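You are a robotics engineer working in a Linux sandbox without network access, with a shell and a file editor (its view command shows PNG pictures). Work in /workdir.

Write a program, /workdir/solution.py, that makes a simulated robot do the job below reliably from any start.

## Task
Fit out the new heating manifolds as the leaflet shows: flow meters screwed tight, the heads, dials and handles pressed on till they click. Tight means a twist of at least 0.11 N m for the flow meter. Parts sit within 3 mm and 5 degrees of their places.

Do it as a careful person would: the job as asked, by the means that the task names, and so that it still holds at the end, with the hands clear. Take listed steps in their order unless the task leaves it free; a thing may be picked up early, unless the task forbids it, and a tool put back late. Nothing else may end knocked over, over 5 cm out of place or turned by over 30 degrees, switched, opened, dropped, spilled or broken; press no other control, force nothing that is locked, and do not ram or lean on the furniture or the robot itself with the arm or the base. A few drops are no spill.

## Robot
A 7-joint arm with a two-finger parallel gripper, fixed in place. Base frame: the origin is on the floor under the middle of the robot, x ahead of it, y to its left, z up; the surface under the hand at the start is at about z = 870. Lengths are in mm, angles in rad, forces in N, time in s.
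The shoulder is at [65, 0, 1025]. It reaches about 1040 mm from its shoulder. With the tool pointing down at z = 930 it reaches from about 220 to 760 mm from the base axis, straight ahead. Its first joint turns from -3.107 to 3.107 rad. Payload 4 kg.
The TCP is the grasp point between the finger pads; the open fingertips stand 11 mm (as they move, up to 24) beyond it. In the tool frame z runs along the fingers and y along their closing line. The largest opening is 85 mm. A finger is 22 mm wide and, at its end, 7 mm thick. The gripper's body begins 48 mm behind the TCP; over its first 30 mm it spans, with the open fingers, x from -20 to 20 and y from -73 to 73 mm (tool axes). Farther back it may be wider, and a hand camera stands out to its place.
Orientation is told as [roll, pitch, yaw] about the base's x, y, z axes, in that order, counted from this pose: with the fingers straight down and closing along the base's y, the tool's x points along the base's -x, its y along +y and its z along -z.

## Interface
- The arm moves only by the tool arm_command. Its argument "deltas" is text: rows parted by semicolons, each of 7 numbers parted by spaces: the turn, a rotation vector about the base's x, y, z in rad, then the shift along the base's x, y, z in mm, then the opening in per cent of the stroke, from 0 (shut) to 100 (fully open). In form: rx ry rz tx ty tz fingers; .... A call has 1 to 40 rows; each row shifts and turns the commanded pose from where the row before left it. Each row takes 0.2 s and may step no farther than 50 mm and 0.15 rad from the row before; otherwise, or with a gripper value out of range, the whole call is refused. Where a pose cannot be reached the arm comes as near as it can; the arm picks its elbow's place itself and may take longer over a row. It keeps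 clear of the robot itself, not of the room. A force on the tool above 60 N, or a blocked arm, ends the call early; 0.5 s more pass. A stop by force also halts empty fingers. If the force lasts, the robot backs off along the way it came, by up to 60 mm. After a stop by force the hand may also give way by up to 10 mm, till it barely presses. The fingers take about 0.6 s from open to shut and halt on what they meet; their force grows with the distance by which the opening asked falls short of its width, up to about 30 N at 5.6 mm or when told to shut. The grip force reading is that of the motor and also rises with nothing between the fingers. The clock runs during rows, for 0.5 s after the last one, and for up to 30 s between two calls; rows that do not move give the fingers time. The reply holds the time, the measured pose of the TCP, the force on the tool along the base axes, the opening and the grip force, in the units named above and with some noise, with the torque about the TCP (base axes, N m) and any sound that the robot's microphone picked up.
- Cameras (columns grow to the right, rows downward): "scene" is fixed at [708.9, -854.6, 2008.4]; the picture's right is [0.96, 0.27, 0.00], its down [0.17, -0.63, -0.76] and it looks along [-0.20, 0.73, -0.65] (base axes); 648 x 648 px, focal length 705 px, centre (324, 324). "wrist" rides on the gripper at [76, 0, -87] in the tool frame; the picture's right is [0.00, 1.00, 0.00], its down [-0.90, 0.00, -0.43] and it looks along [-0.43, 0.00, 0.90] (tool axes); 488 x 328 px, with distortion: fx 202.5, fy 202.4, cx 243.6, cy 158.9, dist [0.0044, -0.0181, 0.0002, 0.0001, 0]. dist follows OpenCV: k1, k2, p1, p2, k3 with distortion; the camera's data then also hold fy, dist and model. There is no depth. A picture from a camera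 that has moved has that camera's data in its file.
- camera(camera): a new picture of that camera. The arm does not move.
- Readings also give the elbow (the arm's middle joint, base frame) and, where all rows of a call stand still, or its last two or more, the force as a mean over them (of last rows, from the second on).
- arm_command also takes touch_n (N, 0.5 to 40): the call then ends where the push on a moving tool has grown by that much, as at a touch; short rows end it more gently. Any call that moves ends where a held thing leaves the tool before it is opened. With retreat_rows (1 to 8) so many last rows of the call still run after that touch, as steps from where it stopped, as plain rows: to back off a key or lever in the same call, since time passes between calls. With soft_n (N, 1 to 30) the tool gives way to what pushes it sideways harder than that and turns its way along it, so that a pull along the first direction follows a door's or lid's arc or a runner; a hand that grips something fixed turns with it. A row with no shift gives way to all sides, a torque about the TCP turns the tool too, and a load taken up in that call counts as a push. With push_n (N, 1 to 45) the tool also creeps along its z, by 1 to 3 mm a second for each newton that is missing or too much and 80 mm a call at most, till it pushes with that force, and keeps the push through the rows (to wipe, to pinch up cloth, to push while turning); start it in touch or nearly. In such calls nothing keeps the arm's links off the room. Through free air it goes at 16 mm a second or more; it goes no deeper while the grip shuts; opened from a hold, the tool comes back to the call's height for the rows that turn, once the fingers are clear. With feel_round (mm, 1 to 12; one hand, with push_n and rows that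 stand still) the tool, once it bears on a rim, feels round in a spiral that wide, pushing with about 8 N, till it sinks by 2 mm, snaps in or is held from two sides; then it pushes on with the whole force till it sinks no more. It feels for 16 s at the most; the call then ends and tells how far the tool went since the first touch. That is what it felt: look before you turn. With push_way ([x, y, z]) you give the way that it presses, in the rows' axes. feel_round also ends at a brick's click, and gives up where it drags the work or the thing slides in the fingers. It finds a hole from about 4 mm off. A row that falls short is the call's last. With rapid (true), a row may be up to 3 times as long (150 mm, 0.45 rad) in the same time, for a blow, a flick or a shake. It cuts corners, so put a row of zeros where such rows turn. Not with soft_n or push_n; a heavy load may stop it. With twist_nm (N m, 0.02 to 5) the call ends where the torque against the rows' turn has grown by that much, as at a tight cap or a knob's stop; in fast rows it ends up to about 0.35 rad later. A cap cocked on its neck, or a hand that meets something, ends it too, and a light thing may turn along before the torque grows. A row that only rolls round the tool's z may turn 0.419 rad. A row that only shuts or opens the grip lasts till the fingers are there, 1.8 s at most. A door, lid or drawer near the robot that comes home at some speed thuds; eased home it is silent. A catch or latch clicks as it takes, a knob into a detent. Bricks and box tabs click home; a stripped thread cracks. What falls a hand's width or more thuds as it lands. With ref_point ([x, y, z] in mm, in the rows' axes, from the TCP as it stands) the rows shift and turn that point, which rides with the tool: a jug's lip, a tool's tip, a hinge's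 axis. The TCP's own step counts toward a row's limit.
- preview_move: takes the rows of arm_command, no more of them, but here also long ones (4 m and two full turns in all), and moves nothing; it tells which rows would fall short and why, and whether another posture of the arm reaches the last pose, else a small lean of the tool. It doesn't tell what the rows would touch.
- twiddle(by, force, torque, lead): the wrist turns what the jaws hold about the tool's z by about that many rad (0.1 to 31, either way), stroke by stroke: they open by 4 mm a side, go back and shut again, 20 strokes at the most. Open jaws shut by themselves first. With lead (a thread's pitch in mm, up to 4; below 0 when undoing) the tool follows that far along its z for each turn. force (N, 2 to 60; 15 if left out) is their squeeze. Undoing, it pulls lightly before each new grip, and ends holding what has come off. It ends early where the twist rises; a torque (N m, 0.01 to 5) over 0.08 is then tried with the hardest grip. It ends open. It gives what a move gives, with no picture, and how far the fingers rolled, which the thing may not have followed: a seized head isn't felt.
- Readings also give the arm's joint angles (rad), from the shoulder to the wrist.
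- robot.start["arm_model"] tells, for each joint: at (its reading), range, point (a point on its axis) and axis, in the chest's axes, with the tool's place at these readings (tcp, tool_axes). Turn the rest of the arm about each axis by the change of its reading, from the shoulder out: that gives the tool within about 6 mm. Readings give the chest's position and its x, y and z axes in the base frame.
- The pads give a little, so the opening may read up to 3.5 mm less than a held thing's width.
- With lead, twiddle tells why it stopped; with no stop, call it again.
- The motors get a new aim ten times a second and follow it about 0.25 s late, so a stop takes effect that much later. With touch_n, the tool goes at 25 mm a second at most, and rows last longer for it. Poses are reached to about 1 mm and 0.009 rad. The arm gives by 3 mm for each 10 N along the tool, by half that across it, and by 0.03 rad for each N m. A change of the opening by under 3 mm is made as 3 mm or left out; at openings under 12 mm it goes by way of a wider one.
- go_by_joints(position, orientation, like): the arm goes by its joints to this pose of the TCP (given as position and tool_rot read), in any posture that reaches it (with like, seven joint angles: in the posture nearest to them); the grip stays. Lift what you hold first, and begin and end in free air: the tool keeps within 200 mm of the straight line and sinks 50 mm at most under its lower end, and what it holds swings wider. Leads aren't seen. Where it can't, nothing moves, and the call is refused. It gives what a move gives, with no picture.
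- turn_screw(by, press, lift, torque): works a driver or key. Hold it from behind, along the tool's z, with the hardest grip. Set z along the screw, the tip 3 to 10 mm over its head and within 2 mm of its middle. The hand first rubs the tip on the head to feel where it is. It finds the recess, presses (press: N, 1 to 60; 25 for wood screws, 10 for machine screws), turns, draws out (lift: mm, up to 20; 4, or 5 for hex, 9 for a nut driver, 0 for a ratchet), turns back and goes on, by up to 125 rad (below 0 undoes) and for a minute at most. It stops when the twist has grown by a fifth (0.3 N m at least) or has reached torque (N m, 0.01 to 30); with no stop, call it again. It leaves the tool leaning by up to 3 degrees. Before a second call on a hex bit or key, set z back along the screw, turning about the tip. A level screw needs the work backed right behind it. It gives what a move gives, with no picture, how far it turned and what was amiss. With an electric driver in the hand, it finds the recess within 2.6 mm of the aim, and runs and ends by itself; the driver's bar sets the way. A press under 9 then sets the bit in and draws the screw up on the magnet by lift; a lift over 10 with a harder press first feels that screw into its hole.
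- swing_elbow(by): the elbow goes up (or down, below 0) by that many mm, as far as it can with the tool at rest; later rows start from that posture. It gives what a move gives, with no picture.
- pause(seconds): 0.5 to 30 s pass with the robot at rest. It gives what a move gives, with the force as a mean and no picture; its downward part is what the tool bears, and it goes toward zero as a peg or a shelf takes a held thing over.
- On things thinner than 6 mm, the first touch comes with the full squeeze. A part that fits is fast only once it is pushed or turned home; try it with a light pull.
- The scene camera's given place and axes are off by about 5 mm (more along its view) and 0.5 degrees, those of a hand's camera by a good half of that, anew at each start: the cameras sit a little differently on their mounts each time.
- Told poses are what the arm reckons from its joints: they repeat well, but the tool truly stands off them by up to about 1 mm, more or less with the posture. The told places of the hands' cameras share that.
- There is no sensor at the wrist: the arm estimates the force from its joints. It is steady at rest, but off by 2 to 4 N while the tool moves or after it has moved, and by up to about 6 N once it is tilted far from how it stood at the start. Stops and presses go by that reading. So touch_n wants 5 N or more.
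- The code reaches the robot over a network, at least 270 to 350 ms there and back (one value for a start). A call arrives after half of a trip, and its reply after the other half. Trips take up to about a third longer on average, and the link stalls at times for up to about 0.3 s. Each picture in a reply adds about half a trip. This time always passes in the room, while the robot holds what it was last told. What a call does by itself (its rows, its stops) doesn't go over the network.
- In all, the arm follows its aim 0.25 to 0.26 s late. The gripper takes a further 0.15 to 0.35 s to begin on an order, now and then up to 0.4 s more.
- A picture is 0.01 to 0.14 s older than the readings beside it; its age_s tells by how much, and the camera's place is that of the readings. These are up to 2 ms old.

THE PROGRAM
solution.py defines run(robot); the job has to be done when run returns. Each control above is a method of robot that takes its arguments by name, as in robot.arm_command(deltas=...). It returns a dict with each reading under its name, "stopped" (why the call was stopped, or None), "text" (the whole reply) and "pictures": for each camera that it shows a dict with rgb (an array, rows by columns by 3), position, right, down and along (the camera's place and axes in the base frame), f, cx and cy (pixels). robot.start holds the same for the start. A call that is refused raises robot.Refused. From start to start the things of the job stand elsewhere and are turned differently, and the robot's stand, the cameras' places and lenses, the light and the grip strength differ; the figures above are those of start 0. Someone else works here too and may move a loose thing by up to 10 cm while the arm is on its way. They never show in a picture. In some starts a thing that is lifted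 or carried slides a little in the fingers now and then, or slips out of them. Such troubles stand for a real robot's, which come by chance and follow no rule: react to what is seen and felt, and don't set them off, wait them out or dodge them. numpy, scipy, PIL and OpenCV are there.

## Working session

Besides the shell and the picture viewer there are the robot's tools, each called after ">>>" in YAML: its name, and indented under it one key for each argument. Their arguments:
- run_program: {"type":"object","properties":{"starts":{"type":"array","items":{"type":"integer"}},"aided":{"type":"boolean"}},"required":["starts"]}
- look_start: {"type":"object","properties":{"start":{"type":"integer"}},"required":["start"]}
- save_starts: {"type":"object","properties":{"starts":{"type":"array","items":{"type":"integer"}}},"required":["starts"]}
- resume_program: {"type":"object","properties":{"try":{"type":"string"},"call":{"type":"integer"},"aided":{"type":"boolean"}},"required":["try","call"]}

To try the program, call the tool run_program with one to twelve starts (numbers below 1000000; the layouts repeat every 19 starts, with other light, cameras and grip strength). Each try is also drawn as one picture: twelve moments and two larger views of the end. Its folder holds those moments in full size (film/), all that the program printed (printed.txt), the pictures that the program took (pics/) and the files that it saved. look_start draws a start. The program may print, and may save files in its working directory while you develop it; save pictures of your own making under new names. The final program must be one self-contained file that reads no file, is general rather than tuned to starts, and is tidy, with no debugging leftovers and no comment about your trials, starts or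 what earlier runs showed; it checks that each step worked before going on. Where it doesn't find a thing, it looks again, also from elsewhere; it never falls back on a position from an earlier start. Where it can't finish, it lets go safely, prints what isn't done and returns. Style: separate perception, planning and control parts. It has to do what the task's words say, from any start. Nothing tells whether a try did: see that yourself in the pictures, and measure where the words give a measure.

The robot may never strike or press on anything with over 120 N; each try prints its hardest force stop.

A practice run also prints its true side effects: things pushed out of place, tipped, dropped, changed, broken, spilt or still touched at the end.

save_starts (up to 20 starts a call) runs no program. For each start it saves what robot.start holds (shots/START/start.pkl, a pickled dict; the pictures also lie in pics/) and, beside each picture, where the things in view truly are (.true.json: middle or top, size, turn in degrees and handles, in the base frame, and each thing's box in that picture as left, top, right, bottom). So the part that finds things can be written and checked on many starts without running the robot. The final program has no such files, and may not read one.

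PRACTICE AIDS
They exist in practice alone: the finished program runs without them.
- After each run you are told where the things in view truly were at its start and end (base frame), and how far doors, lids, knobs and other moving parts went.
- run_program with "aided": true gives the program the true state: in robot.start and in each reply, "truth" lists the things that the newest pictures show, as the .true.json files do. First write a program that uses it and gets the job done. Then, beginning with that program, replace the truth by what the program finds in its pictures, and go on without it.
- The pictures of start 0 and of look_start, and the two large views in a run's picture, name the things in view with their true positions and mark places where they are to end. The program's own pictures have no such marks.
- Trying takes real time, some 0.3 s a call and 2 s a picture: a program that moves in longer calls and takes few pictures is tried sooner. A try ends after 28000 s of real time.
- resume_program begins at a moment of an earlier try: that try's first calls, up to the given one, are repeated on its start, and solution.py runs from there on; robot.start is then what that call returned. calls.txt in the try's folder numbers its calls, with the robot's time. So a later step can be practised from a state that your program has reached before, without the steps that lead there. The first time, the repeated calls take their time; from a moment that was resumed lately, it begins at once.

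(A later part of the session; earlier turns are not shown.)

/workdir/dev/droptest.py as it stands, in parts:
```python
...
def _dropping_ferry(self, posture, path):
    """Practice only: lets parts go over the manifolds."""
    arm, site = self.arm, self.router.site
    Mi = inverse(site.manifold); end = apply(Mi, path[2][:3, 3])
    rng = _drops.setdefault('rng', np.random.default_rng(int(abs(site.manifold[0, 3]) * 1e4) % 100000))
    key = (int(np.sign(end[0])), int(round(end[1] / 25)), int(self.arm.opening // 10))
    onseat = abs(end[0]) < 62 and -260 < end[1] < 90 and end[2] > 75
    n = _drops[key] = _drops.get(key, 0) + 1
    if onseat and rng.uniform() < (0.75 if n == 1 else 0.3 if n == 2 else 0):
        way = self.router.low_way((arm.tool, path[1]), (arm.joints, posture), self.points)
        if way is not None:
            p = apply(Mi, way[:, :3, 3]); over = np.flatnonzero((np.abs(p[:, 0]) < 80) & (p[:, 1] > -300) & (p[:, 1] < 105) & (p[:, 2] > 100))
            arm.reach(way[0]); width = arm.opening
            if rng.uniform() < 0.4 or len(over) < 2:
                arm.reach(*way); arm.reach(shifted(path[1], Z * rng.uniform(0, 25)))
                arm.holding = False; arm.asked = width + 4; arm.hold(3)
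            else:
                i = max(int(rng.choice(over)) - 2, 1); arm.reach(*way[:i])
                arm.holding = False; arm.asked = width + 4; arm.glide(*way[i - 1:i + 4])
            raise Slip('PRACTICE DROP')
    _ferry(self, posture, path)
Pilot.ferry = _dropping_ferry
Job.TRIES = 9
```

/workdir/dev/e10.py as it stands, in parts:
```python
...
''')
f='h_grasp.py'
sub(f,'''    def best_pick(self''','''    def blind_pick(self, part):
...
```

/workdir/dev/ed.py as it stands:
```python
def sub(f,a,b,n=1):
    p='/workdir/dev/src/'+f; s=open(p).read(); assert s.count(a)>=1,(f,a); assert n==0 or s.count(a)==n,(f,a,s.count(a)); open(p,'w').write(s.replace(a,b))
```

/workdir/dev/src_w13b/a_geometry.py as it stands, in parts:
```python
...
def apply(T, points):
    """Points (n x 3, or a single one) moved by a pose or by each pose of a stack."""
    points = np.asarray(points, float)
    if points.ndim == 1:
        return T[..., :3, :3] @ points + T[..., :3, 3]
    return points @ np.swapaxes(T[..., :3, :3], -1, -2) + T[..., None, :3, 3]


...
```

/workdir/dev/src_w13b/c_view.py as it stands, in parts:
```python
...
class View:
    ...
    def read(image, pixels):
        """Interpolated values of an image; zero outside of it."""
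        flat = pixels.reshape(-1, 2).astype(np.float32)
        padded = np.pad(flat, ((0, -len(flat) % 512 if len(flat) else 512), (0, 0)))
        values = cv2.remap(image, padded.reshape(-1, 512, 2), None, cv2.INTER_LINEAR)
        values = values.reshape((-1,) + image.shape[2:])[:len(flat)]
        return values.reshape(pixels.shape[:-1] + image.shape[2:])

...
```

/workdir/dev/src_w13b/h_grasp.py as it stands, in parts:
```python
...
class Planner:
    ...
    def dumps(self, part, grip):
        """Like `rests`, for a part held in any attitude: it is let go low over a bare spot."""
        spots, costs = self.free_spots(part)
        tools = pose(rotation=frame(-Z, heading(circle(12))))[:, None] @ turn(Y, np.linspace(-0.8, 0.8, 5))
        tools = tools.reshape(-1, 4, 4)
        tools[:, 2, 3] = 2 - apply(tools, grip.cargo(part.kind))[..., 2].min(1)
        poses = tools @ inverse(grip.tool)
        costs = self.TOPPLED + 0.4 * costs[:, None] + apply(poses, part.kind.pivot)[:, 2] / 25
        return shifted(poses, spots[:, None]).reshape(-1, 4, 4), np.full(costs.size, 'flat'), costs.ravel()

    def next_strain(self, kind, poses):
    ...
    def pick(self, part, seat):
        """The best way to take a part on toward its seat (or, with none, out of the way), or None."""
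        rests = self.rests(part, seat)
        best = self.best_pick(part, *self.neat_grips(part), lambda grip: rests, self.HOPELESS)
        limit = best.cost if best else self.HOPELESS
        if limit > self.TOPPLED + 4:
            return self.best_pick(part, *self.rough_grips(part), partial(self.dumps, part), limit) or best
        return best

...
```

```bash
cd /workdir/dev; cat src/j_arm.py; cat src/g_motion.py | sed -n 150,281p
```

```text
# =============================================================================
# Control: the arm
# =============================================================================

class Trouble(Exception):
    """A step did not work out; the job may go on in another way."""


class Refusal(Trouble):
    """The robot did not take an order."""


class Slip(Trouble):
    """The held part has left the fingers."""


class Miss(Trouble):
    """The held part did not go on its seat."""


FINGERS_DOWN = np.diag([-1.0, 1.0, -1.0])


class Arm:
    """The robot's controls, with its latest readings."""

    def __init__(self, robot):
        self.robot = robot
        self.reading = robot.start
        self.asked = STROKE
        self.correction = np.eye(4)
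        self.holding = False
        self.sounds = ''

    @property
    def tool(self):
        axes = Rotation.from_euler('xyz', self.reading['tool_rot']).as_matrix() @ FINGERS_DOWN
        return pose(self.reading['position'], axes)

    @property
    def joints(self):
        return np.array(self.reading['joint angles'], float)

    @property
    def opening(self):
        return float(np.clip(self.reading['grip_width'], 0, STROKE))

    @property
    def force(self):
        return np.array(self.reading['ft_force'], float)

    @property
    def clicked(self):
        """Whether a catch has been heard to take, and not to let go again."""
        return max(self.sounds.rfind('snap'), self.sounds.rfind('click')) > self.sounds.rfind('pop')

    @property
    def stopped(self):
        return self.reading['stopped'] or ''

    def send(self, control, **arguments):
        try:
            self.reading = getattr(self.robot, control)(**arguments)
        except self.robot.Refused as refusal:
            raise Refusal(f'{control} was refused: {refusal}') from refusal
        self.sounds += str(self.reading.get('heard') or '')
        if self.holding and ('left the tool' in self.stopped or self.opening < 3):
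            self.holding = False
            raise Slip('the part slipped out of the fingers')

    def rows(self, steps, **options):
        """Runs rows of (turn, shift) with the opening last asked."""
        text = ';'.join(' '.join(f'{value:.5f}' for value in (*step, self.asked / STROKE * 100))
                        for step in steps)
        self.send('arm_command', deltas=text, **options)

    def glide(self, *goals, step=30.0, **options):
        """Takes the tool in straight lines through these poses, by at most `step` for each row."""
        steps = []
        for a, b in zip((self.tool, *goals), goals):
            change = np.r_[turn_between(a, b), (b - a)[:3, 3]]
            count = int(np.ceil(max(norm(change[:3]) / 0.1, norm(change[3:]) / step, 1)))
            steps += [change / count] * count
        for first in range(0, len(steps), 40):
            self.rows(steps[first:first + 40], **options)
            if self.stopped:
                break

    def reach(self, *goals):
        """Glides through these poses. Tells whether the tool got to the last one."""
        self.glide(*goals)
        return (not self.stopped and norm((self.tool - goals[-1])[:3, 3]) < 6
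                and norm(turn_between(self.tool, goals[-1])) < 0.05)

    def shift(self, offset, **options):
        self.glide(shifted(self.tool, offset), **options)

    def hold(self, count, **options):
        self.rows([np.zeros(6)] * count, **options)

    def set_opening(self, opening):
        self.asked = float(np.clip(opening, 0, STROKE))
        self.hold(2)

    def swing(self, tool, joints):
        """Takes the arm by its joints to a posture, in which the tool has this pose."""
        angles = Rotation.from_matrix(tool[:3, :3] @ FINGERS_DOWN).as_euler('xyz')
        self.send('go_by_joints', position=tool[:3, 3].tolist(), orientation=angles.tolist(),
                  like=joints.tolist())

    def look(self):
        picture = self.robot.camera(camera='wrist')['pictures']['wrist']
        return View(picture, self.tool, self.opening, self.correction)

    def look_from_afar(self):
        return View(self.robot.camera(camera='scene')['pictures']['scene'])


class Pilot:
    """Takes the arm through free air."""

    def __init__(self, arm, router):
        self.arm, self.router, self.kinematics = arm, router, router.kinematics
        self.cargo = None

    @property
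    def points(self):
        """What rides with the tool."""
        return hand_points(self.arm.asked, True)[0] if self.cargo is None else self.cargo

    def rise(self):
        goal = self.router.aloft(self.arm.tool, self.points)
        if norm((goal - self.arm.tool)[:3, 3]) > 1:
            self.arm.glide(goal)

    def travel(self, posture):
        """Takes the arm to a posture. Where the robot refuses a way, it tries another in shorter strides."""
        for stride in (1.1, 0.6, 0.35):
            self.rise()
            route = self.router.route(self.arm.joints, posture, self.points)
            if not route:
                raise Trouble('no way through the air')
            with suppress(Refusal):
                for goal in route:
                    self.swing(goal, stride)
                return
        self.kinematics.bar(posture)
        raise Trouble('every way through the air was refused')

    def swing(self, goal, stride):
        start = self.arm.joints
        count = int(np.abs(goal - start).max() / stride) + 1
        for joints in np.linspace(start, goal, count + 1)[1:]:
            self.arm.swing(self.kinematics.forward(joints)[0], joints)
            if self.arm.stopped:
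                raise Trouble(f'the arm was stopped: {self.arm.stopped}')

    def approach(self, posture, path, opening=None):
        """Goes to the head of a path, and along it to the pose close by its end."""
        if opening is not None:
            self.arm.set_opening(opening)
        self.travel(posture)
        if not self.arm.reach(path[0], path[1]):
            raise Trouble('the hand did not get there')

    def ferry(self, posture, path):
        """Like `approach`, with a part in the fingers: low over the bench, if there is such a way."""
        arm = self.arm
        way = self.router.low_way((arm.tool, path[1]), (arm.joints, posture), self.points)
        if way is None or not (arm.reach(way[0]) and arm.reach(*way) and arm.reach(path[1])):
            self.approach(posture, path)

    def view(self, target, distance, side=Z, upward=None, blockers=()):
        """Takes a picture of a point, or returns None if there is no place to take it from."""
        self.rise()
        postures = self.router.outlooks(target, distance, self.arm.joints, self.points, side, upward, blockers)
        for posture in itertools.islice(postures, 0, 20, 4):
            try:
                self.travel(posture)
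                return self.arm.look()
            except Trouble:
                continue
        return None

    def __init__(self, kinematics, site):
        self.kinematics, self.site = kinematics, site
        self.random = np.random.default_rng(0)

    def room(self, joints, points):
        """Clearance of the arm, and of these points that ride with the tool."""
        tool = self.kinematics.forward(joints)[0]
        limbs = clearance(self.site.furniture() + [MAST], self.kinematics.limbs(joints), 120.0) - 55
        return np.min([self.headroom(tool, points), limbs.min(-1),
                       self.kinematics.elbow_room(joints) + self.MARGIN], 0)

    def headroom(self, tools, points):
        solids = self.site.skyline() + self.kinematics.body
        return clearance(solids, apply(tools, points), 30.0).min(-1)

    def drawn_back(self, tools, points, margin):
        """These poses, drawn out from between the knobs."""
        bench = self.site.bench
        deep = apply(inverse(bench) @ tools, points)[..., 0].max(-1) + margin - BENCH_DEPTH
        return shifted(tools, -np.maximum(deep, 0)[..., None] * bench[:3, 0])

    def aloft(self, tool, points):
        """The pose above this one, and out from between the knobs, from which the arm may swing."""
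        tools = shifted(self.drawn_back(tool, points, 6), np.outer(np.arange(0, 200, 10), Z))
        roofs = [solid for solid in self.site.skyline() if solid.half[2] < 200]
        clear = clearance(roofs, apply(tools, points), 30.0).min(-1) > self.MARGIN + 2
        return tools[clear.argmax()] if clear.any() else tools[-1]

    def lanes(self, tools, postures):
        """Poses in stages from one pose to another, each stage with lanes to either side.

        The tool turns as it would if the joints went evenly from one posture to the other.
        """
        way, sweep = (tools[1] - tools[0])[:3, 3], postures[1] - postures[0]
        count = int(max(norm(way[:2]) / 20, np.abs(sweep).max() / 0.08)) + 2
        shares = np.pad(np.linspace(0, 1, count), 7, 'edge')[:, None]
        line = pose(tools[0][:3, 3] + shares * way,
                    self.kinematics.forward(postures[0] + shares * sweep)[0][:, :3, :3])
        inward, along = self.site.bench[:3, :2].T
        aside = inward if abs(way @ inward) < abs(way @ along) + 60 else along
        return shifted(line[:, None], np.outer(np.arange(-40, 41) * 7, aside))

    def low_way(self, tools, postures, points):
        """Poses that take a held part from above one pose to above another, or None.

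        The way keeps low and away from the bench's edge, so that a part that slips is not lost.
        """
        relief = Relief(self.site)
        lanes = self.drawn_back(self.lanes(tools, postures), np.vstack([points, WRIST]), 14)
        lanes[..., 2, 3] += self.MARGIN - relief.headroom(lanes, points)
        edge, _, height = np.moveaxis(apply(inverse(self.site.bench), lanes[..., :3, 3]), -1, 0)
        risks = 0.05 + np.exp(-edge / np.maximum(1.5 * height - 35, 30)) + height / 500
        way = safest_lanes(lanes, risks + np.minimum(self.kinematics.ease(lanes), 100) / 25)
        way = way[np.r_[True, np.abs(np.diff(way, axis=0)).max((1, 2)) > 1e-6]]
        legs = np.linspace(way[:-1], way[1:], 5)
        needs = (legs[..., 2, 3] + self.MARGIN - relief.headroom(legs, points)).max(0)
        heights = np.maximum(np.r_[tools[0][2, 3], needs], np.r_[needs, tools[1][2, 3]])
        way[:, 2, 3] = ndimage.grey_closing(heights, 5, mode='nearest')
        return way if np.all(np.isfinite(self.kinematics.ease(way))) else None

    def route(self, start, goal, points):
        """Postures between which the joints may turn evenly; none if no way is found."""
        ends = self.room(np.array([start, goal]), points)

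        def free(a, b):
            path = np.linspace(a, b, int(np.abs(b - a).max() / 0.05) + 2)
            slack = np.minimum(ends[0] - 3 + 60 * np.abs(path - start).max(1),
                               ends[1] - 3 + 60 * np.abs(path - goal).max(1))
            return np.all(self.room(path, points) >= np.minimum(self.MARGIN, slack))

        def grow(tree, via, choices):
            for branch in tree[:1] + sorted(tree[1:], key=lambda branch: norm(branch[-1] - via))[:choices]:
                if free(branch[-1], via):
                    tree.append(branch + [via])
                    return tree[-1]
            return None

        if free(start, goal):
            return [goal]
        heads, tails = [[start]], [[goal]]
        for choices, spread in ((0, 1), (3, 1), (3, 2), (3, 2), (3, 3)):
            for via in self.vias(start, goal, spread, points):
                head, tail = grow(heads, via, choices), grow(tails, via, choices)
                if head and tail:
                    return head[1:] + tail[-2::-1]
        return []

    def vias(self, start, goal, spread, points, count=240):
        """Free postures drawn from round the straight way, the least roundabout first."""
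        spreads = np.outer(np.linspace(0.1, spread, count), (0.3, 0.6, 0.3, 0.7, 0.8, 0.7, 1))
        vias = start + np.outer(self.random.uniform(0, 1, count), goal - start)
        vias += spreads * self.random.normal(size=(count, 7))
        vias = np.clip(vias, self.kinematics.low, self.kinematics.high)
        vias = vias[self.room(vias, points) > self.MARGIN + 5]
        places = self.kinematics.forward(np.vstack([start, goal, vias]))[0][:, :3, 3]
        cost = norm(vias - start) + norm(vias - goal)
        cost += (norm(places[2:] - places[0]) + norm(places[2:] - places[1])) / 150
        cost += np.maximum(-apply(inverse(self.site.bench), places[2:])[:, 0], 0) / 30
        return vias[np.argsort(cost)[:60]]

    def outlooks(self, target, distance, joints, points, side=Z, upward=None, blockers=()):
        """Postures from which the hand's camera sees the target, the best first.

        `side` is where the camera had best stand as seen from the target, and
        `upward` the way in which the top of the picture had best point.
        """
        sides = np.vstack([Z] + [Z * np.cos(lean) + heading(circle(12)) * np.sin(lean)
                                 for lean in (0.22, 0.45, 0.7, 0.95)])
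        around = target + np.vstack([heading(circle(6)) * 12, Z * 5])
        shut = np.array([hidden(blockers, target + distance * s, around).mean() for s in sides])
        cameras, costs = [], []
        for further, aim in itertools.product((1, 1.25, 1.6), (0, 0.25, 0.5, -0.3)):
            base = pose(target + sides * distance * further, frame(-sides, X + 0.01 * Y))
            cameras.append(base[:, None] @ turn(Z, circle(16)) @ turn(X, -aim))
            cost = 2.5 * angle_between(sides, side) + 6 * shut + 3 * (further - 1)
            costs.append(np.repeat(cost + 0.5 * abs(aim - 0.15), 16))
        cameras, cost = np.reshape(cameras, (-1, 4, 4)), np.concatenate(costs)
        if upward is not None:
            cost += angle_between(-cameras[:, :3, 1], upward)
        tools = cameras @ inverse(CAMERA_MOUNT)
        options = self.kinematics.guesses(tools)
        efforts = 0.5 * self.kinematics.strain(options) + 0.25 * np.abs(options - joints).max(-1)
        cost += efforts.min(1)
        order = np.argsort(cost)[:np.isfinite(cost).sum()]
        for batch in np.array_split(order, len(order) // 40 + 1):
            batch = batch[self.headroom(tools[batch], points) > self.MARGIN]
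            for index in batch:
                posture = self.kinematics.solve(tools[index], options[index, efforts[index].argmin()])
                if np.isfinite(self.kinematics.strain(posture) + posture.sum()) \
                        and self.room(posture, points) > self.MARGIN:
                    yield posture
```

```bash
cd /workdir/dev; python - <<'E'
from ed import sub
sub('h_grasp.py', """        costs = self.TOPPLED + 0.4 * costs[:, None] + apply(poses, part.kind.pivot)[:, 2] / 25
""", """        costs = self.TOPPLED + 0.4 * costs[:, None] + apply(poses, part.kind.pivot)[:, 2] / 25
        costs += 0.7 * len(part.history) + 4 * (180 in part.kind.tilts) * (poses[:, 2, 2] < -0.6)
""")
s=open('droptest.py').read().replace("Job.TRIES = 9","Job.TRIES = 12").replace("(0.75 if n == 1 else 0.3 if n == 2 else 0)","(0.7 if n == 1 else 0.2 if n == 2 else 0)")
open('droptest.py','w').write(s)
E
python build.py; cat pk1.py; export OMP_NUM_THREADS=1; python pk1.py 28_210 "(919,942,966,987)"; cat dr1.py
```

```text
from L import *
L=Log(sys.argv[1]); kin=Kinematics(L.start)
for n,kw,r in L.sites:
    if kw['tag']!='pick' or n not in eval(sys.argv[2]): continue
    site=site_of(r); part=site.parts[kw['part']]; seat=None if kw['seat'] is None else site.seats[kw['seat']]
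    pl=Planner(kin,site,Router(kin,site)); t=time.time(); k=pl.pick(part,seat); Mi=inverse(site.manifold)
    print(n,part.kind.name,apply(Mi,part.middle).round(),(Mi@part.pose)[:3,2].round(2),k and 'c%.1f w%.0f/%d sl%.0f z%s out%s -> %s'%(k.cost,k.grip.width,k.opening,np.degrees(k.grip.slant),(Mi@k.path[2])[:3,2].round(2),(Mi[:3,:3]@k.way_out).round(2),k.landing.manner),'%.1fs'%(time.time()-t))
919 red handle [241. -92.  12.] [ 0. -0. -1.] c14.3 w27/43 sl148 z[ 0.53  0.02 -0.85] out[0. 0. 1.] -> flat 2.1s
942 red handle [181.  60.  12.] [ 0. -0. -1.] c13.9 w22/39 sl163 z[-0.   -0.29 -0.96] out[0. 0. 1.] -> flat 1.4s
966 red handle [180.  58.  12.] [-0.  0. -1.] c16.8 w16/33 sl179 z[ 0.01 -0.   -1.  ] out[0. 0. 1.] -> flat 1.5s
987 red handle [186.  48.  12.] [ 0.  0. -1.] c14.3 w27/44 sl150 z[ 0.2   0.46 -0.86] out[0. 0. 1.] -> flat 1.6s
from L import *
import re,gc
out=[]
for d in sorted(glob.glob('/workdir/runs/%s_*'%sys.argv[1])):
    tag=d.split('/')[-1].replace('_start','_'); L=Log(tag); Mi=inverse(L.sites[0][2]['M']); lines=open(d+'/trace.txt').read().split('\n')
    for i,l in enumerate(lines):
        if 'PRACTICE' not in l: continue
        n=int(l.split()[0]); plan=[x for x in lines[:i] if ' plan ' in x][-1]; kind=re.search(r'plan (\w* ?\w+)\[',plan).group(1); w=kind.split()[-1]
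        def T(k): return [t for t in L.calls[k][2].get('truth') or [] if w in t['name']]
        seen=[t for k in L.pics if n-60<k<n for t in T(k)]
        new=[t for k in L.pics if n<k<n+25 for t in T(k) if all(norm(np.subtract(t['centre'],o['centre']))>3 for o in seen)]
        at=np.array(eval(re.search(r'at (\[.*?\])',l).group(1)))
        new.sort(key=lambda t:norm((apply(Mi,t['centre'])-at)[:2])+200*(t['tilt']<4 and apply(Mi,t['centre'])[2]>70 and norm((apply(Mi,t['centre'])-at)[:2])>25))
        t=new[0] if new else None; p=t and apply(Mi,t['centre'])
        nxt=[]
        for x in lines[i+1:i+14]:
            if ' plan ' in x: nxt.append('N' if 'NONE' in x else 'c'+re.search(r' c(\d+)',x).group(1))
            elif 'LOST' in x: nxt.append('L')
            elif 'TROUBLE' in x and 'PRACTICE' not in x and 'hard' not in x: nxt.append('T')
            elif 'PRACTICE' in x or ' seat ' in x: break
        out.append((w,tag,n,at.tolist(),t and p.round().astype(int).tolist(),t and t['tilt'],t and round((t['yaw']+np.degrees(yaw_of(Mi)))%180),' '.join(nxt)))
    del L; gc.collect()
pickle.dump(out,open('drops_%s.pkl'%sys.argv[1],'wb'))
for o in sorted(out,key=lambda o:(o[0],o[4] or [999])): print(*[str(x).replace(' ','') if isinstance(x,list) else x for x in o])
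```

```bash
cd /workdir/dev; awk '$1>=755' ../runs/028_start210/trace.txt | grep "plan" | cut -c1-150; grep -h "plan.* t1[78][0-9] " ../runs/02[4-8]*/trace.txt | grep -v insert | cut -d' ' -f4- | cut -c1-130 | sed 's/TRUE[^ ]* t[0-9]* //' | head -40
```

```text
766 2081s plan blue handle[198,-97,12] t180 m0.91  c14.9 w22/38 sl135 lean45 -> flat90 [160, -44] 0.5s
788 2132s plan blue handle[160,-61,8] t90 m0.92  c7.8 w54/70 sl60 lean30 -> flat0 [160, -60] 0.6s
812 2184s plan blue handle[159,-59,16] t0 m0.79  c3.6 w16/32 sl0 lean0 -> fit0 [42, 65] 0.2s
836 2234s plan red handle[177,-458,8] t90 m0.91  c14.6 w28/44 sl90 lean30 -> flat90 [52, -434] 0.6s
849 2253s plan red handle[177,-362,8] t90 m0.90  c13.9 w28/44 sl90 lean15 -> flat90 [52, -434] 0.2s
871 2290s plan red handle[59,-421,8] t90 m0.83  c7.7 w54/70 sl60 lean30 -> flat0 [60, -420] 0.6s
896 2342s plan red handle[60,-420,16] t0 m0.88  c5.2 w54/70 sl15 lean15 -> flat0 [160, -120] 1.4s
919 2400s plan red handle[241,-92,12] t180 m0.76  ROUGH0.2 c13.8 w26/43 sl147 lean33 -> flat170 [184, 60] 1.3s
942 2441s plan red handle[181,60,12] t180 m0.84  ROUGH0.0 c13.1 w16/33 sl169 lean11 -> flat169 [180, 59] 1.3s
966 2486s plan red handle[180,58,12] t180 m0.82  ROUGH0.0 c12.8 w16/33 sl179 lean1 -> flat179 [186, 49] 1.3s
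987 2528s plan red handle[186,48,12] t180 m0.93  ROUGH0.0 c12.9 w22/39 sl168 lean12 -> flat168 [180, 58] 1.2s
1009 2586s plan red handle[178,63,12] t180 m0.72  c14.5 w22/38 sl135 lean45 -> flat90 [160, -4] 0.6s
1031 2638s plan red handle[160,-24,8] t90 m0.93  c7.5 w54/70 sl60 lean30 -> flat0 [160, -20] 0.6s
1055 2688s plan red handle[159,-17,16] t0 m0.85  c1.5 w16/32 sl0 lean0 -> fit0 [-42, 65] 0.2s
blue dial[-63,395,8] t180 m1.00  c13.5 w40/56 sl135 lean45 -> flat90 [52, -399] 0.7s
blue dial[54,393,8] t180 m0.97  c13.5 w40/56 sl135 lean45 -> flat90 [-80, -472] 0.7s
head[165,-99,27] t180 m0.59  c12.4 w40/56 sl135 lean45 -> flat90 [160, -95] 4.1s
blue dial[-56,396,8] t180 m1.00  c13.7 w40/56 sl135 lean45 -> flat90 [-81, -632] 0.8s
blue dial[-93,392,8] t180 m0.95  c13.3 w40/56 sl135 lean45 -> flat90 [-40, 408] 0.7s
blue dial[-63,396,7] t180 m1.00  c14.0 w40/56 sl135 lean45 -> flat90 [160, -96] 0.7s
blue dial[-28,392,7] t180 m1.00  c13.9 w40/56 sl135 lean45 -> flat90 [160, -96] 0.5s
blue dial[-63,394,7] t180 m1.00  c13.9 w40/56 sl135 lean45 -> flat90 [159, 4] 0.7s
blue dial[-56,396,8] t180 m1.00  c14.0 w40/56 sl135 lean45 -> flat90 [160, -96] 0.7s
red dial[-1,-59,20] t180 m0.63  NONE 0.3s
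red dial[-4,-58,24] t171 m0.58  NONE 0.4s
red dial[-2,-59,20] t180 m0.56  NONE 0.4s
head[156,-28,28] t180 m0.70 c12.6 w40/56 sl135 lean45 -> flat90 [159, -45] 6.0s
blue dial[145,204,6] t180 m0.99 c13.7 w40/56 sl135 lean45 -> flat90 [157, 4] 0.9s
blue dial[180,11,8] t180 m1.00 c13.4 w40/56 sl135 lean45 -> flat90 [48, -441] 0.5s
head[8,-121,40] t180 m0.40 NONE 2.7s
red dial[-7,88,20] t180 m0.94 c17.6 w8/23 sl150 lean30 -> flat90 [160, -44] 1.1s
blue dial[-63,394,8] t180 m1.00 c13.9 w40/56 sl135 lean45 -> flat90 [160, 4] 0.8s
red dial[-3,8,20] t180 m0.85 c22.4 w8/16 sl135 lean45 -> flat90 [28, -441] 0.8s
red dial[-2,8,20] t180 m0.78 c21.1 w8/12 sl150 lean30 -> flat90 [160, -64] 0.7s
blue dial[144,205,7] t180 m0.99  ROUGH0.0 c12.5 w7/24 sl176 lean4 -> flat176 [180, 59] 1.7s
blue dial[182,57,7] t180 m0.99  c13.5 w40/56 sl135 lean45 -> flat90 [88, -501] 0.6s
red dial[143,199,7] t180 m1.00  c13.6 w40/56 sl135 lean45 -> flat90 [88, -501] 0.6s
red dial[141,205,7] t180 m0.92  c13.6 w40/56 sl135 lean45 -> flat90 [160, 4] 0.6s
red dial[208,261,7] t180 m0.89  c13.6 w40/56 sl135 lean45 -> flat90 [68, -441] 0.3s
blue dial[-64,395,8] t180 m1.00  c14.0 w40/56 sl135 lean45 -> flat90 [160, -96] 0.8s
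blue dial[181,61,8] t180 m1.00  c13.7 w40/56 sl135 lean45 -> flat90 [160, -76] 0.7s
blue dial[-94,391,8] t180 m0.96  c13.9 w40/56 sl135 lean45 -> flat90 [159, -44] 1.0s
blue dial[54,393,8] t180 m1.00  c13.7 w40/56 sl135 lean45 -> flat90 [159, 156] 0.8s
blue handle[198,-97,12] t180 m0.91  c14.9 w22/38 sl135 lean45 -> flat90 [160, -44] 0.5s
red handle[241,-92,12] t180 m0.76  ROUGH0.2 c13.8 w26/43 sl147 lean33 -> flat170 [184, 60] 1.3s
red handle[181,60,12] t180 m0.84  ROUGH0.0 c13.1 w16/33 sl169 lean11 -> flat169 [180, 59] 1.3s
red handle[180,58,12] t180 m0.82  ROUGH0.0 c12.8 w16/33 sl179 lean1 -> flat179 [186, 49] 1.3s
red handle[186,48,12] t180 m0.93  ROUGH0.0 c12.9 w22/39 sl168 lean12 -> flat168 [180, 58] 1.2s
red handle[178,63,12] t180 m0.72  c14.5 w22/38 sl135 lean45 -> flat90 [160, -4] 0.6s
blue dial[-55,396,7] t180 m0.99  c14.0 w40/56 sl135 lean45 -> flat90 [159, -96] 0.9s
blue dial[-63,396,7] t180 m1.00  c13.9 w40/56 sl135 lean45 -> flat90 [45, -541] 0.9s
```

```bash
cd /workdir/dev; python - <<'E'
from ed import sub
sub('h_grasp.py', "if limit > self.TOPPLED + 4:", "if limit > self.TOPPLED + 5:")
E
python build.py droptest.py rec.py
```

```text
(no output)
```

>>> run_program:
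  starts: [4,5,11,12,13,14,15,16]
  aided: true

```text
start 4: the program ran to its end; ended at 2877 s after 1125 calls; force stops 0; side effects: none; picture: runs/029_start4/film.png
truly, at the start (base frame, mm): valve insert middle [377.0, 401.0, 888.0], turned 130.0 degrees; valve insert middle [489.0, 464.0, 888.0], turned -137.0 degrees; valve insert middle [382.0, 306.0, 888.0], turned -106.0 degrees; valve insert middle [652.0, 83.0, 888.0], turned 95.0 degrees; flow meter middle [599.0, 284.0, 883.0], turned -118.0 degrees; valve head middle [593.0, -71.0, 890.0], turned -135.0 degrees; flow meter middle [492.0, 93.0, 895.0], turned 93.0 degrees; valve head middle [419.0, -497.0, 890.0], turned 84.0 degrees; flow meter middle [581.0, 386.0, 883.0], turned -85.0 degrees; valve head middle [560.0, -397.0, 890.0], turned -136.0 degrees; flow meter middle [609.0, 235.0, 883.0], turned 65.0 degrees; valve head middle [540.0, -497.0, 890.0], turned -112.0 degrees; dial thermometer middle [388.0, 111.0, 886.0], turned -171.0 degrees; wing handle middle [486.0, -582.0, 878.0], turned 144.0 degrees; dial thermometer middle [420.0, 514.0, 886.0], turned -157.0 degrees; wing handle middle [530.0, -298.0, 878.0], turned 44.0 degrees
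truly, at the end (base frame, mm): flow meter middle [442.0, 15.0, 967.0], turned 18.0 degrees; valve head middle [526.0, -10.0, 964.0], turned -56.0 degrees; flow meter middle [442.0, -35.0, 967.0], turned -171.0 degrees; valve head middle [526.0, -110.0, 964.0], turned 82.0 degrees; flow meter middle [442.0, -135.0, 967.0], turned 77.0 degrees; valve head middle [526.0, -160.0, 964.0], turned 6.0 degrees; flow meter middle [442.0, -85.0, 967.0], turned -81.0 degrees; valve head middle [526.0, -60.0, 964.0], turned 180.0 degrees; dial thermometer middle [442.0, 73.0, 946.0], turned -64.0 degrees; wing handle middle [442.0, 138.0, 950.0], turned -89.0 degrees; dial thermometer middle [526.0, 73.0, 946.0], turned 60.0 degrees; wing handle middle [526.0, 138.0, 950.0], turned 90.0 degrees; brackets drawer middle [846.0, 54.0, 1063.0], slid to 0.0 (shut 0.0, open 160.0); dowels drawer middle [846.0, 54.0, 1145.0], slid to 0.0 (shut 0.0, open 160.0); coach screws drawer middle [846.0, 54.0, 981.0], slid to 0.0 (shut 0.0, open 160.0); nickel bars drawer middle [846.0, 231.0, 1063.0], slid to 0.0 (shut 0.0, open 160.0)
truly, parts that move: brackets drawer slides from 0 (shut) to 160 (open) mm: 0 at the start, 0 to 0 on the way, 0 at the end; dowels drawer slides from 0 (shut) to 160 (open) mm: 0 at the start, 0 to 0 on the way, 0 at the end; coach screws drawer slides from 0 (shut) to 160 (open) mm: 0 at the start, 0 to 0 on the way, 0 at the end; nickel bars drawer slides from 0 (shut) to 160 (open) mm: 0 at the start, 0 to 0 on the way, 0 at the end
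All parts are fitted.

start 5: the program ran to its end; ended at 3578 s after 1465 calls; force stops 0; side effects: none; picture: runs/029_start5/film.png
truly, at the start (base frame, mm): valve insert middle [678.0, 156.0, 888.0], turned 159.0 degrees; valve insert middle [529.0, 288.0, 888.0], turned 153.0 degrees; valve insert middle [711.0, 319.0, 888.0], turned -17.0 degrees; valve insert middle [580.0, 305.0, 888.0], turned -31.0 degrees; flow meter middle [377.0, 365.0, 883.0], turned -79.0 degrees; valve head middle [653.0, 50.0, 890.0], turned 169.0 degrees; flow meter middle [375.0, 133.0, 883.0], turned -93.0 degrees; valve head middle [676.0, -172.0, 890.0], turned 87.0 degrees; flow meter middle [489.0, 205.0, 895.0], turned 64.0 degrees; valve head middle [548.0, -230.0, 890.0], turned -76.0 degrees; flow meter middle [617.0, 496.0, 883.0], turned -70.0 degrees; valve head middle [725.0, -290.0, 890.0], turned -1.0 degrees; dial thermometer middle [533.0, 529.0, 890.0], turned 5.0 degrees; wing handle middle [532.0, -363.0, 878.0], turned 48.0 degrees; dial thermometer middle [428.0, 568.0, 886.0], turned 28.0 degrees; wing handle middle [468.0, -275.0, 878.0], turned -33.0 degrees
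truly, at the end (base frame, mm): flow meter middle [442.0, -35.0, 967.0], turned -58.0 degrees; valve head middle [526.0, 90.0, 964.0], turned -2.0 degrees; flow meter middle [442.0, 65.0, 967.0], turned 132.0 degrees; valve head middle [526.0, 40.0, 964.0], turned -68.0 degrees; flow meter middle [442.0, 115.0, 967.0], turned -71.0 degrees; valve head middle [526.0, -10.0, 964.0], turned 33.0 degrees; flow meter middle [442.0, 15.0, 967.0], turned 154.0 degrees; valve head middle [526.0, -60.0, 963.0], turned 120.0 degrees; dial thermometer middle [442.0, 173.0, 946.0], turned -155.0 degrees; wing handle middle [442.0, 238.0, 950.0], turned -90.0 degrees; dial thermometer middle [526.0, 173.0, 946.0], turned 35.0 degrees; wing handle middle [526.0, 238.0, 950.0], turned -90.0 degrees; brackets drawer middle [846.0, 154.0, 1063.0], slid to 0.0 (shut 0.0, open 160.0); dowels drawer middle [846.0, 154.0, 1145.0], slid to 0.0 (shut 0.0, open 160.0); coach screws drawer middle [846.0, 154.0, 981.0], slid to 0.0 (shut 0.0, open 160.0); blocks drawer middle [846.0, 18.0, 1063.0], slid to 0.0 (shut 0.0, open 160.0)
truly, parts that move: brackets drawer slides from 0 (shut) to 160 (open) mm: 0 at the start, 0 to 0 on the way, 0 at the end; dowels drawer slides from 0 (shut) to 160 (open) mm: 0 at the start, 0 to 0 on the way, 0 at the end; coach screws drawer slides from 0 (shut) to 160 (open) mm: 0 at the start, 0 to 0 on the way, 0 at the end; blocks drawer slides from 0 (shut) to 160 (open) mm: 0 at the start, 0 to 0 on the way, 0 at the end
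All parts are fitted.

start 11: the program ran to its end; ended at 4430 s after 1801 calls; force stops 0; side effects: none; picture: runs/029_start11/film.png
truly, at the start (base frame, mm): valve insert middle [564.0, 354.0, 888.0], turned 17.0 degrees; valve insert middle [333.0, 255.0, 888.0], turned 64.0 degrees; valve insert middle [654.0, 193.0, 888.0], turned 21.0 degrees; valve insert middle [375.0, 600.0, 888.0], turned -149.0 degrees; flow meter middle [327.0, 399.0, 883.0], turned -96.0 degrees; valve head middle [472.0, -353.0, 890.0], turned -110.0 degrees; flow meter middle [324.0, 177.0, 886.0], turned -135.0 degrees; valve head middle [573.0, -318.0, 890.0], turned 101.0 degrees; flow meter middle [591.0, 154.0, 883.0], turned 98.0 degrees; valve head middle [424.0, -210.0, 890.0], turned 111.0 degrees; flow meter middle [321.0, 326.0, 883.0], turned -97.0 degrees; valve head middle [573.0, -107.0, 890.0], turned 85.0 degrees; dial thermometer middle [636.0, 373.0, 886.0], turned 143.0 degrees; wing handle middle [398.0, -335.0, 878.0], turned 90.0 degrees; dial thermometer middle [434.0, 167.0, 898.0], turned 56.0 degrees; wing handle middle [430.0, -457.0, 878.0], turned -157.0 degrees
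truly, at the end (base frame, mm): flow meter middle [392.0, -35.0, 967.0], turned 56.0 degrees; valve head middle [476.0, 90.0, 964.0], turned -162.0 degrees; flow meter middle [392.0, 115.0, 967.0], turned -119.0 degrees; valve head middle [476.0, -60.0, 964.0], turned -16.0 degrees; flow meter middle [392.0, 15.0, 967.0], turned 40.0 degrees; valve head middle [476.0, -10.0, 964.0], turned -179.0 degrees; flow meter middle [392.0, 65.0, 967.0], turned 24.0 degrees; valve head middle [476.0, 40.0, 964.0], turned 150.0 degrees; dial thermometer middle [392.0, 173.0, 946.0], turned -178.0 degrees; wing handle middle [392.0, 238.0, 950.0], turned 90.0 degrees; dial thermometer middle [476.0, 173.0, 946.0], turned -92.0 degrees; wing handle middle [476.0, 238.0, 950.0], turned 90.0 degrees; brackets drawer middle [796.0, 154.0, 1063.0], slid to 0.0 (shut 0.0, open 160.0); dowels drawer middle [796.0, 154.0, 1145.0], slid to 0.0 (shut 0.0, open 160.0); coach screws drawer middle [796.0, 154.0, 981.0], slid to 0.0 (shut 0.0, open 160.0); nickel bars drawer middle [796.0, 331.0, 1063.0], slid to 0.0 (shut 0.0, open 160.0)
truly, parts that move: brackets drawer slides from 0 (shut) to 160 (open) mm: 0 at the start, 0 to 0 on the way, 0 at the end; dowels drawer slides from 0 (shut) to 160 (open) mm: 0 at the start, 0 to 0 on the way, 0 at the end; coach screws drawer slides from 0 (shut) to 160 (open) mm: 0 at the start, 0 to 0 on the way, 0 at the end; nickel bars drawer slides from 0 (shut) to 160 (open) mm: 0 at the start, 0 to 0 on the way, 0 at the end
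All parts are fitted.

start 12: the program ran to its end; ended at 3834 s after 1568 calls; force stops 0; side effects: none; picture: runs/029_start12/film.png
truly, at the start (base frame, mm): valve insert middle [516.0, 306.0, 888.0], turned -70.0 degrees; valve insert middle [713.0, 158.0, 888.0], turned -98.0 degrees; valve insert middle [658.0, 351.0, 888.0], turned -139.0 degrees; valve insert middle [640.0, 211.0, 888.0], turned -97.0 degrees; flow meter middle [413.0, 272.0, 895.0], turned -86.0 degrees; valve head middle [508.0, -335.0, 890.0], turned 167.0 degrees; flow meter middle [477.0, 267.0, 895.0], turned -104.0 degrees; valve head middle [648.0, -304.0, 890.0], turned 104.0 degrees; flow meter middle [662.0, 489.0, 883.0], turned -39.0 degrees; valve head middle [429.0, -411.0, 890.0], turned 78.0 degrees; flow meter middle [483.0, 194.0, 895.0], turned 122.0 degrees; valve head middle [659.0, -41.0, 890.0], turned 100.0 degrees; dial thermometer middle [684.0, 434.0, 886.0], turned 93.0 degrees; wing handle middle [663.0, -141.0, 878.0], turned 69.0 degrees; dial thermometer middle [421.0, 568.0, 886.0], turned 77.0 degrees; wing handle middle [583.0, -123.0, 878.0], turned 116.0 degrees
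truly, at the end (base frame, mm): flow meter middle [442.0, -35.0, 967.0], turned 167.0 degrees; valve head middle [526.0, 40.0, 964.0], turned 9.0 degrees; flow meter middle [442.0, 115.0, 967.0], turned 7.0 degrees; valve head middle [526.0, -10.0, 964.0], turned 33.0 degrees; flow meter middle [442.0, 15.0, 967.0], turned 80.0 degrees; valve head middle [526.0, 90.0, 964.0], turned 130.0 degrees; flow meter middle [442.0, 65.0, 967.0], turned -32.0 degrees; valve head middle [526.0, -60.0, 964.0], turned 135.0 degrees; dial thermometer middle [442.0, 173.0, 946.0], turned -20.0 degrees; wing handle middle [442.0, 238.0, 950.0], turned -90.0 degrees; dial thermometer middle [526.0, 173.0, 946.0], turned 39.0 degrees; wing handle middle [526.0, 238.0, 950.0], turned 90.0 degrees; brackets drawer middle [846.0, 154.0, 1063.0], slid to 0.0 (shut 0.0, open 160.0); dowels drawer middle [846.0, 154.0, 1145.0], slid to 0.0 (shut 0.0, open 160.0); coach screws drawer middle [846.0, 154.0, 981.0], slid to 0.0 (shut 0.0, open 160.0); blocks drawer middle [846.0, 18.0, 1063.0], slid to 0.0 (shut 0.0, open 160.0)
truly, parts that move: brackets drawer slides from 0 (shut) to 160 (open) mm: 0 at the start, 0 to 0 on the way, 0 at the end; dowels drawer slides from 0 (shut) to 160 (open) mm: 0 at the start, 0 to 0 on the way, 0 at the end; coach screws drawer slides from 0 (shut) to 160 (open) mm: 0 at the start, 0 to 0 on the way, 0 at the end; blocks drawer slides from 0 (shut) to 160 (open) mm: 0 at the start, 0 to 0 on the way, 0 at the end
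All parts are fitted.

start 13: the program ran to its end; ended at 4466 s after 1797 calls; force stops 0; side effects: none; picture: runs/029_start13/film.png
truly, at the start (base frame, mm): valve insert middle [590.0, 131.0, 888.0], turned -1.0 degrees; valve insert middle [476.0, 319.0, 888.0], turned 18.0 degrees; valve insert middle [276.0, 198.0, 888.0], turned 65.0 degrees; valve insert middle [493.0, 398.0, 888.0], turned 119.0 degrees; flow meter middle [509.0, 68.0, 883.0], turned 139.0 degrees; valve head middle [303.0, -343.0, 890.0], turned -170.0 degrees; flow meter middle [529.0, 280.0, 883.0], turned -84.0 degrees; valve head middle [366.0, -503.0, 890.0], turned 158.0 degrees; flow meter middle [312.0, 382.0, 883.0], turned 136.0 degrees; valve head middle [567.0, -505.0, 890.0], turned -41.0 degrees; flow meter middle [552.0, 112.0, 883.0], turned 11.0 degrees; valve head middle [489.0, -148.0, 890.0], turned 75.0 degrees; dial thermometer middle [418.0, 154.0, 883.0], turned -21.0 degrees; wing handle middle [454.0, -316.0, 878.0], turned 56.0 degrees; dial thermometer middle [333.0, 320.0, 895.0], turned -90.0 degrees; wing handle middle [346.0, -579.0, 878.0], turned -159.0 degrees
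truly, at the end (base frame, mm): flow meter middle [342.0, -85.0, 967.0], turned -153.0 degrees; valve head middle [426.0, -160.0, 964.0], turned -39.0 degrees; flow meter middle [342.0, -135.0, 967.0], turned 142.0 degrees; valve head middle [426.0, -110.0, 964.0], turned 136.0 degrees; flow meter middle [342.0, -35.0, 967.0], turned 116.0 degrees; valve head middle [426.0, -210.0, 964.0], turned 29.0 degrees; flow meter middle [342.0, -185.0, 967.0], turned -133.0 degrees; valve head middle [426.0, -60.0, 964.0], turned -172.0 degrees; dial thermometer middle [342.0, 23.0, 946.0], turned -106.0 degrees; wing handle middle [342.0, 88.0, 950.0], turned 90.0 degrees; dial thermometer middle [426.0, 23.0, 946.0], turned 71.0 degrees; wing handle middle [426.0, 88.0, 950.0], turned 90.0 degrees; brackets drawer middle [746.0, 4.0, 1063.0], slid to 0.0 (shut 0.0, open 160.0); dowels drawer middle [746.0, 4.0, 1145.0], slid to 0.0 (shut 0.0, open 160.0); nickel bars drawer middle [746.0, 181.0, 1063.0], slid to 0.0 (shut 0.0, open 160.0); coach screws drawer middle [746.0, 4.0, 981.0], slid to 0.0 (shut 0.0, open 160.0)
truly, parts that move: brackets drawer slides from 0 (shut) to 160 (open) mm: 0 at the start, 0 to 0 on the way, 0 at the end; dowels drawer slides from 0 (shut) to 160 (open) mm: 0 at the start, 0 to 0 on the way, 0 at the end; nickel bars drawer slides from 0 (shut) to 160 (open) mm: 0 at the start, 0 to 0 on the way, 0 at the end; coach screws drawer slides from 0 (shut) to 160 (open) mm: 0 at the start, 0 to 0 on the way, 0 at the end
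All parts are fitted.

start 14: the program ran to its end; ended at 3502 s after 1391 calls; force stops 0; side effects: none; picture: runs/029_start14/film.png
truly, at the start (base frame, mm): valve insert middle [445.0, 561.0, 888.0], turned -31.0 degrees; valve insert middle [328.0, 171.0, 888.0], turned -149.0 degrees; valve insert middle [667.0, 201.0, 888.0], turned -17.0 degrees; valve insert middle [591.0, 142.0, 888.0], turned 174.0 degrees; flow meter middle [508.0, 297.0, 883.0], turned 165.0 degrees; valve head middle [343.0, -180.0, 890.0], turned 149.0 degrees; flow meter middle [538.0, 108.0, 883.0], turned 10.0 degrees; valve head middle [364.0, -342.0, 890.0], turned 75.0 degrees; flow meter middle [426.0, 28.0, 895.0], turned 87.0 degrees; valve head middle [440.0, -173.0, 890.0], turned -30.0 degrees; flow meter middle [539.0, 409.0, 883.0], turned 63.0 degrees; valve head middle [444.0, -272.0, 890.0], turned -89.0 degrees; dial thermometer middle [336.0, 277.0, 886.0], turned -112.0 degrees; wing handle middle [525.0, -253.0, 878.0], turned -10.0 degrees; dial thermometer middle [367.0, 590.0, 886.0], turned 109.0 degrees; wing handle middle [459.0, -414.0, 878.0], turned -97.0 degrees
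truly, at the end (base frame, mm): flow meter middle [392.0, 65.0, 967.0], turned 65.0 degrees; valve head middle [476.0, 40.0, 964.0], turned 155.0 degrees; flow meter middle [392.0, 115.0, 967.0], turned 6.0 degrees; valve head middle [476.0, -10.0, 964.0], turned 144.0 degrees; flow meter middle [392.0, -35.0, 967.0], turned 76.0 degrees; valve head middle [476.0, 90.0, 964.0], turned -124.0 degrees; flow meter middle [392.0, 15.0, 967.0], turned 133.0 degrees; valve head middle [476.0, -60.0, 964.0], turned 11.0 degrees; dial thermometer middle [392.0, 173.0, 946.0], turned 180.0 degrees; wing handle middle [392.0, 238.0, 950.0], turned 90.0 degrees; dial thermometer middle [476.0, 173.0, 947.0], turned 175.0 degrees; wing handle middle [476.0, 238.0, 950.0], turned 90.0 degrees; brackets drawer middle [796.0, 154.0, 1063.0], slid to 0.0 (shut 0.0, open 160.0); dowels drawer middle [796.0, 154.0, 1145.0], slid to 0.0 (shut 0.0, open 160.0); jointing biscuit middle [756.0, 18.0, 1130.0], turned -88.0 degrees; coach screws drawer middle [796.0, 154.0, 981.0], slid to 0.0 (shut 0.0, open 160.0)
truly, parts that move: brackets drawer slides from 0 (shut) to 160 (open) mm: 0 at the start, 0 to 0 on the way, 0 at the end; dowels drawer slides from 0 (shut) to 160 (open) mm: 0 at the start, 0 to 0 on the way, 0 at the end; coach screws drawer slides from 0 (shut) to 160 (open) mm: 0 at the start, 0 to 0 on the way, 0 at the end
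All parts are fitted.

start 15: the program ran to its end; ended at 5660 s after 2488 calls; force stops 0; side effects: heat meter on the floor; heat handle red on the floor; picture: runs/029_start15/film.png
truly, at the start (base frame, mm): valve insert middle [383.0, 403.0, 888.0], turned 81.0 degrees; valve insert middle [692.0, 145.0, 888.0], turned 55.0 degrees; valve insert middle [396.0, 451.0, 888.0], turned -138.0 degrees; valve insert middle [390.0, 188.0, 888.0], turned 119.0 degrees; flow meter middle [590.0, 321.0, 883.0], turned -79.0 degrees; valve head middle [485.0, -398.0, 890.0], turned -15.0 degrees; flow meter middle [464.0, 434.0, 883.0], turned -111.0 degrees; valve head middle [678.0, -85.0, 890.0], turned 13.0 degrees; flow meter middle [544.0, 421.0, 883.0], turned -156.0 degrees; valve head middle [455.0, -523.0, 890.0], turned 123.0 degrees; flow meter middle [588.0, 192.0, 883.0], turned 125.0 degrees; valve head middle [596.0, -121.0, 890.0], turned 6.0 degrees; dial thermometer middle [380.0, 302.0, 883.0], turned -98.0 degrees; dial thermometer middle [607.0, 249.0, 886.0], turned 5.0 degrees; wing handle middle [583.0, -476.0, 878.0], turned -70.0 degrees; dowels drawer middle [846.0, 54.0, 1145.0], slid to 0.0 (shut 0.0, open 160.0)
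truly, at the end (base frame, mm): valve insert middle [751.0, -77.0, 881.0], turned 9.0 degrees; flow meter middle [442.0, -85.0, 967.0], turned 71.0 degrees; valve head middle [526.0, -110.0, 964.0], turned 80.0 degrees; flow meter middle [442.0, -35.0, 967.0], turned -65.0 degrees; valve head middle [599.0, -34.0, 896.0], turned 17.0 degrees; valve head middle [526.0, -60.0, 964.0], turned -26.0 degrees; flow meter middle [442.0, 15.0, 967.0], turned 71.0 degrees; valve head middle [527.0, -9.0, 965.0], turned -130.0 degrees; dial thermometer middle [442.0, 73.0, 946.0], turned -56.0 degrees; wing handle middle [297.0, 303.0, 8.0], turned -4.0 degrees; dial thermometer middle [526.0, 73.0, 946.0], turned -11.0 degrees; wing handle middle [526.0, 138.0, 950.0], turned -90.0 degrees; brackets drawer middle [846.0, 54.0, 1063.0], slid to 0.0 (shut 0.0, open 160.0); dowels drawer middle [846.0, 54.0, 1145.0], slid to 0.0 (shut 0.0, open 160.0); coach screws drawer middle [846.0, 54.0, 981.0], slid to 0.0 (shut 0.0, open 160.0); nickel bars drawer middle [846.0, 231.0, 1063.0], slid to 0.0 (shut 0.0, open 160.0)
truly, parts that move: dowels drawer slides from 0 (shut) to 160 (open) mm: 0 at the start, 0 to 0 on the way, 0 at the end; nickel bars drawer slides from 0 (shut) to 160 (open) mm: 0 at the start, 0 to 0 on the way, 0 at the end; brackets drawer slides from 0 (shut) to 160 (open) mm: 0 at the start, 0 to 0 on the way, 0 at the end; blocks drawer slides from 0 (shut) to 160 (open) mm: 0 at the start, 0 to 0 on the way, 0 at the end; mirror plates drawer slides from 0 (shut) to 160 (open) mm: 0 at the start, 0 to 0 on the way, 0 at the end; washers drawer slides from 0 (shut) to 160 (open) mm: 0 at the start, 0 to 0 on the way, 0 at the end; coach screws drawer slides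 from 0 (shut) to 160 (open) mm: 0 at the start, 0 to 0 on the way, 0 at the end; blue packer drawer slides from 0 (shut) to 160 (open) mm: 0 at the start, 0 to 0 on the way, -0 at the end
Not fitted: valve insert, valve head, flow meter, red handle.

start 16: the program ran to its end; ended at 4959 s after 2026 calls; force stops 0; side effects: none; picture: runs/029_start16/film.png
truly, at the start (base frame, mm): valve insert middle [659.0, 288.0, 888.0], turned -12.0 degrees; valve insert middle [452.0, 248.0, 888.0], turned -116.0 degrees; valve insert middle [335.0, 87.0, 888.0], turned 34.0 degrees; valve insert middle [558.0, 304.0, 888.0], turned 9.0 degrees; flow meter middle [328.0, 343.0, 883.0], turned -82.0 degrees; valve head middle [370.0, -294.0, 890.0], turned 141.0 degrees; flow meter middle [567.0, 120.0, 883.0], turned 178.0 degrees; valve head middle [608.0, -416.0, 890.0], turned -155.0 degrees; flow meter middle [529.0, 31.0, 887.0], turned 25.0 degrees; valve head middle [571.0, -87.0, 890.0], turned -152.0 degrees; flow meter middle [430.0, 141.0, 895.0], turned 97.0 degrees; valve head middle [531.0, -312.0, 890.0], turned 15.0 degrees; dial thermometer middle [340.0, 465.0, 883.0], turned 41.0 degrees; wing handle middle [475.0, -222.0, 878.0], turned -131.0 degrees; dial thermometer middle [322.0, 181.0, 890.0], turned -90.0 degrees; wing handle middle [476.0, -407.0, 878.0], turned 172.0 degrees
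truly, at the end (base frame, mm): flow meter middle [392.0, -35.0, 967.0], turned -140.0 degrees; valve head middle [476.0, -60.0, 964.0], turned 171.0 degrees; flow meter middle [392.0, -85.0, 967.0], turned 115.0 degrees; valve head middle [476.0, -110.0, 964.0], turned -140.0 degrees; flow meter middle [392.0, 15.0, 967.0], turned -53.0 degrees; valve head middle [476.0, 40.0, 964.0], turned -18.0 degrees; flow meter middle [392.0, 65.0, 967.0], turned 149.0 degrees; valve head middle [476.0, -10.0, 964.0], turned -17.0 degrees; dial thermometer middle [392.0, 123.0, 946.0], turned -129.0 degrees; dial thermometer middle [476.0, 123.0, 946.0], turned -52.0 degrees; wing handle middle [476.0, 188.0, 950.0], turned 90.0 degrees; nickel bars drawer middle [796.0, 281.0, 1063.0], slid to 0.0 (shut 0.0, open 160.0); brass pulls drawer middle [796.0, 281.0, 1145.0], slid to 0.0 (shut 0.0, open 160.0); brackets drawer middle [796.0, 104.0, 1063.0], slid to 0.0 (shut 0.0, open 160.0); dowels drawer middle [796.0, 104.0, 1145.0], slid to 0.0 (shut 0.0, open 160.0); brass cup pull middle [813.0, 282.0, 1142.0], turned -4.0 degrees
truly, parts that move: nickel bars drawer slides from 0 (shut) to 160 (open) mm: 0 at the start, 0 to 0 on the way, 0 at the end; brass pulls drawer slides from 0 (shut) to 160 (open) mm: 0 at the start, 0 to 0 on the way, 0 at the end; brackets drawer slides from 0 (shut) to 160 (open) mm: 0 at the start, 0 to 0 on the way, 0 at the end; dowels drawer slides from 0 (shut) to 160 (open) mm: 0 at the start, 0 to 0 on the way, 0 at the end
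Not fitted: red handle.
```

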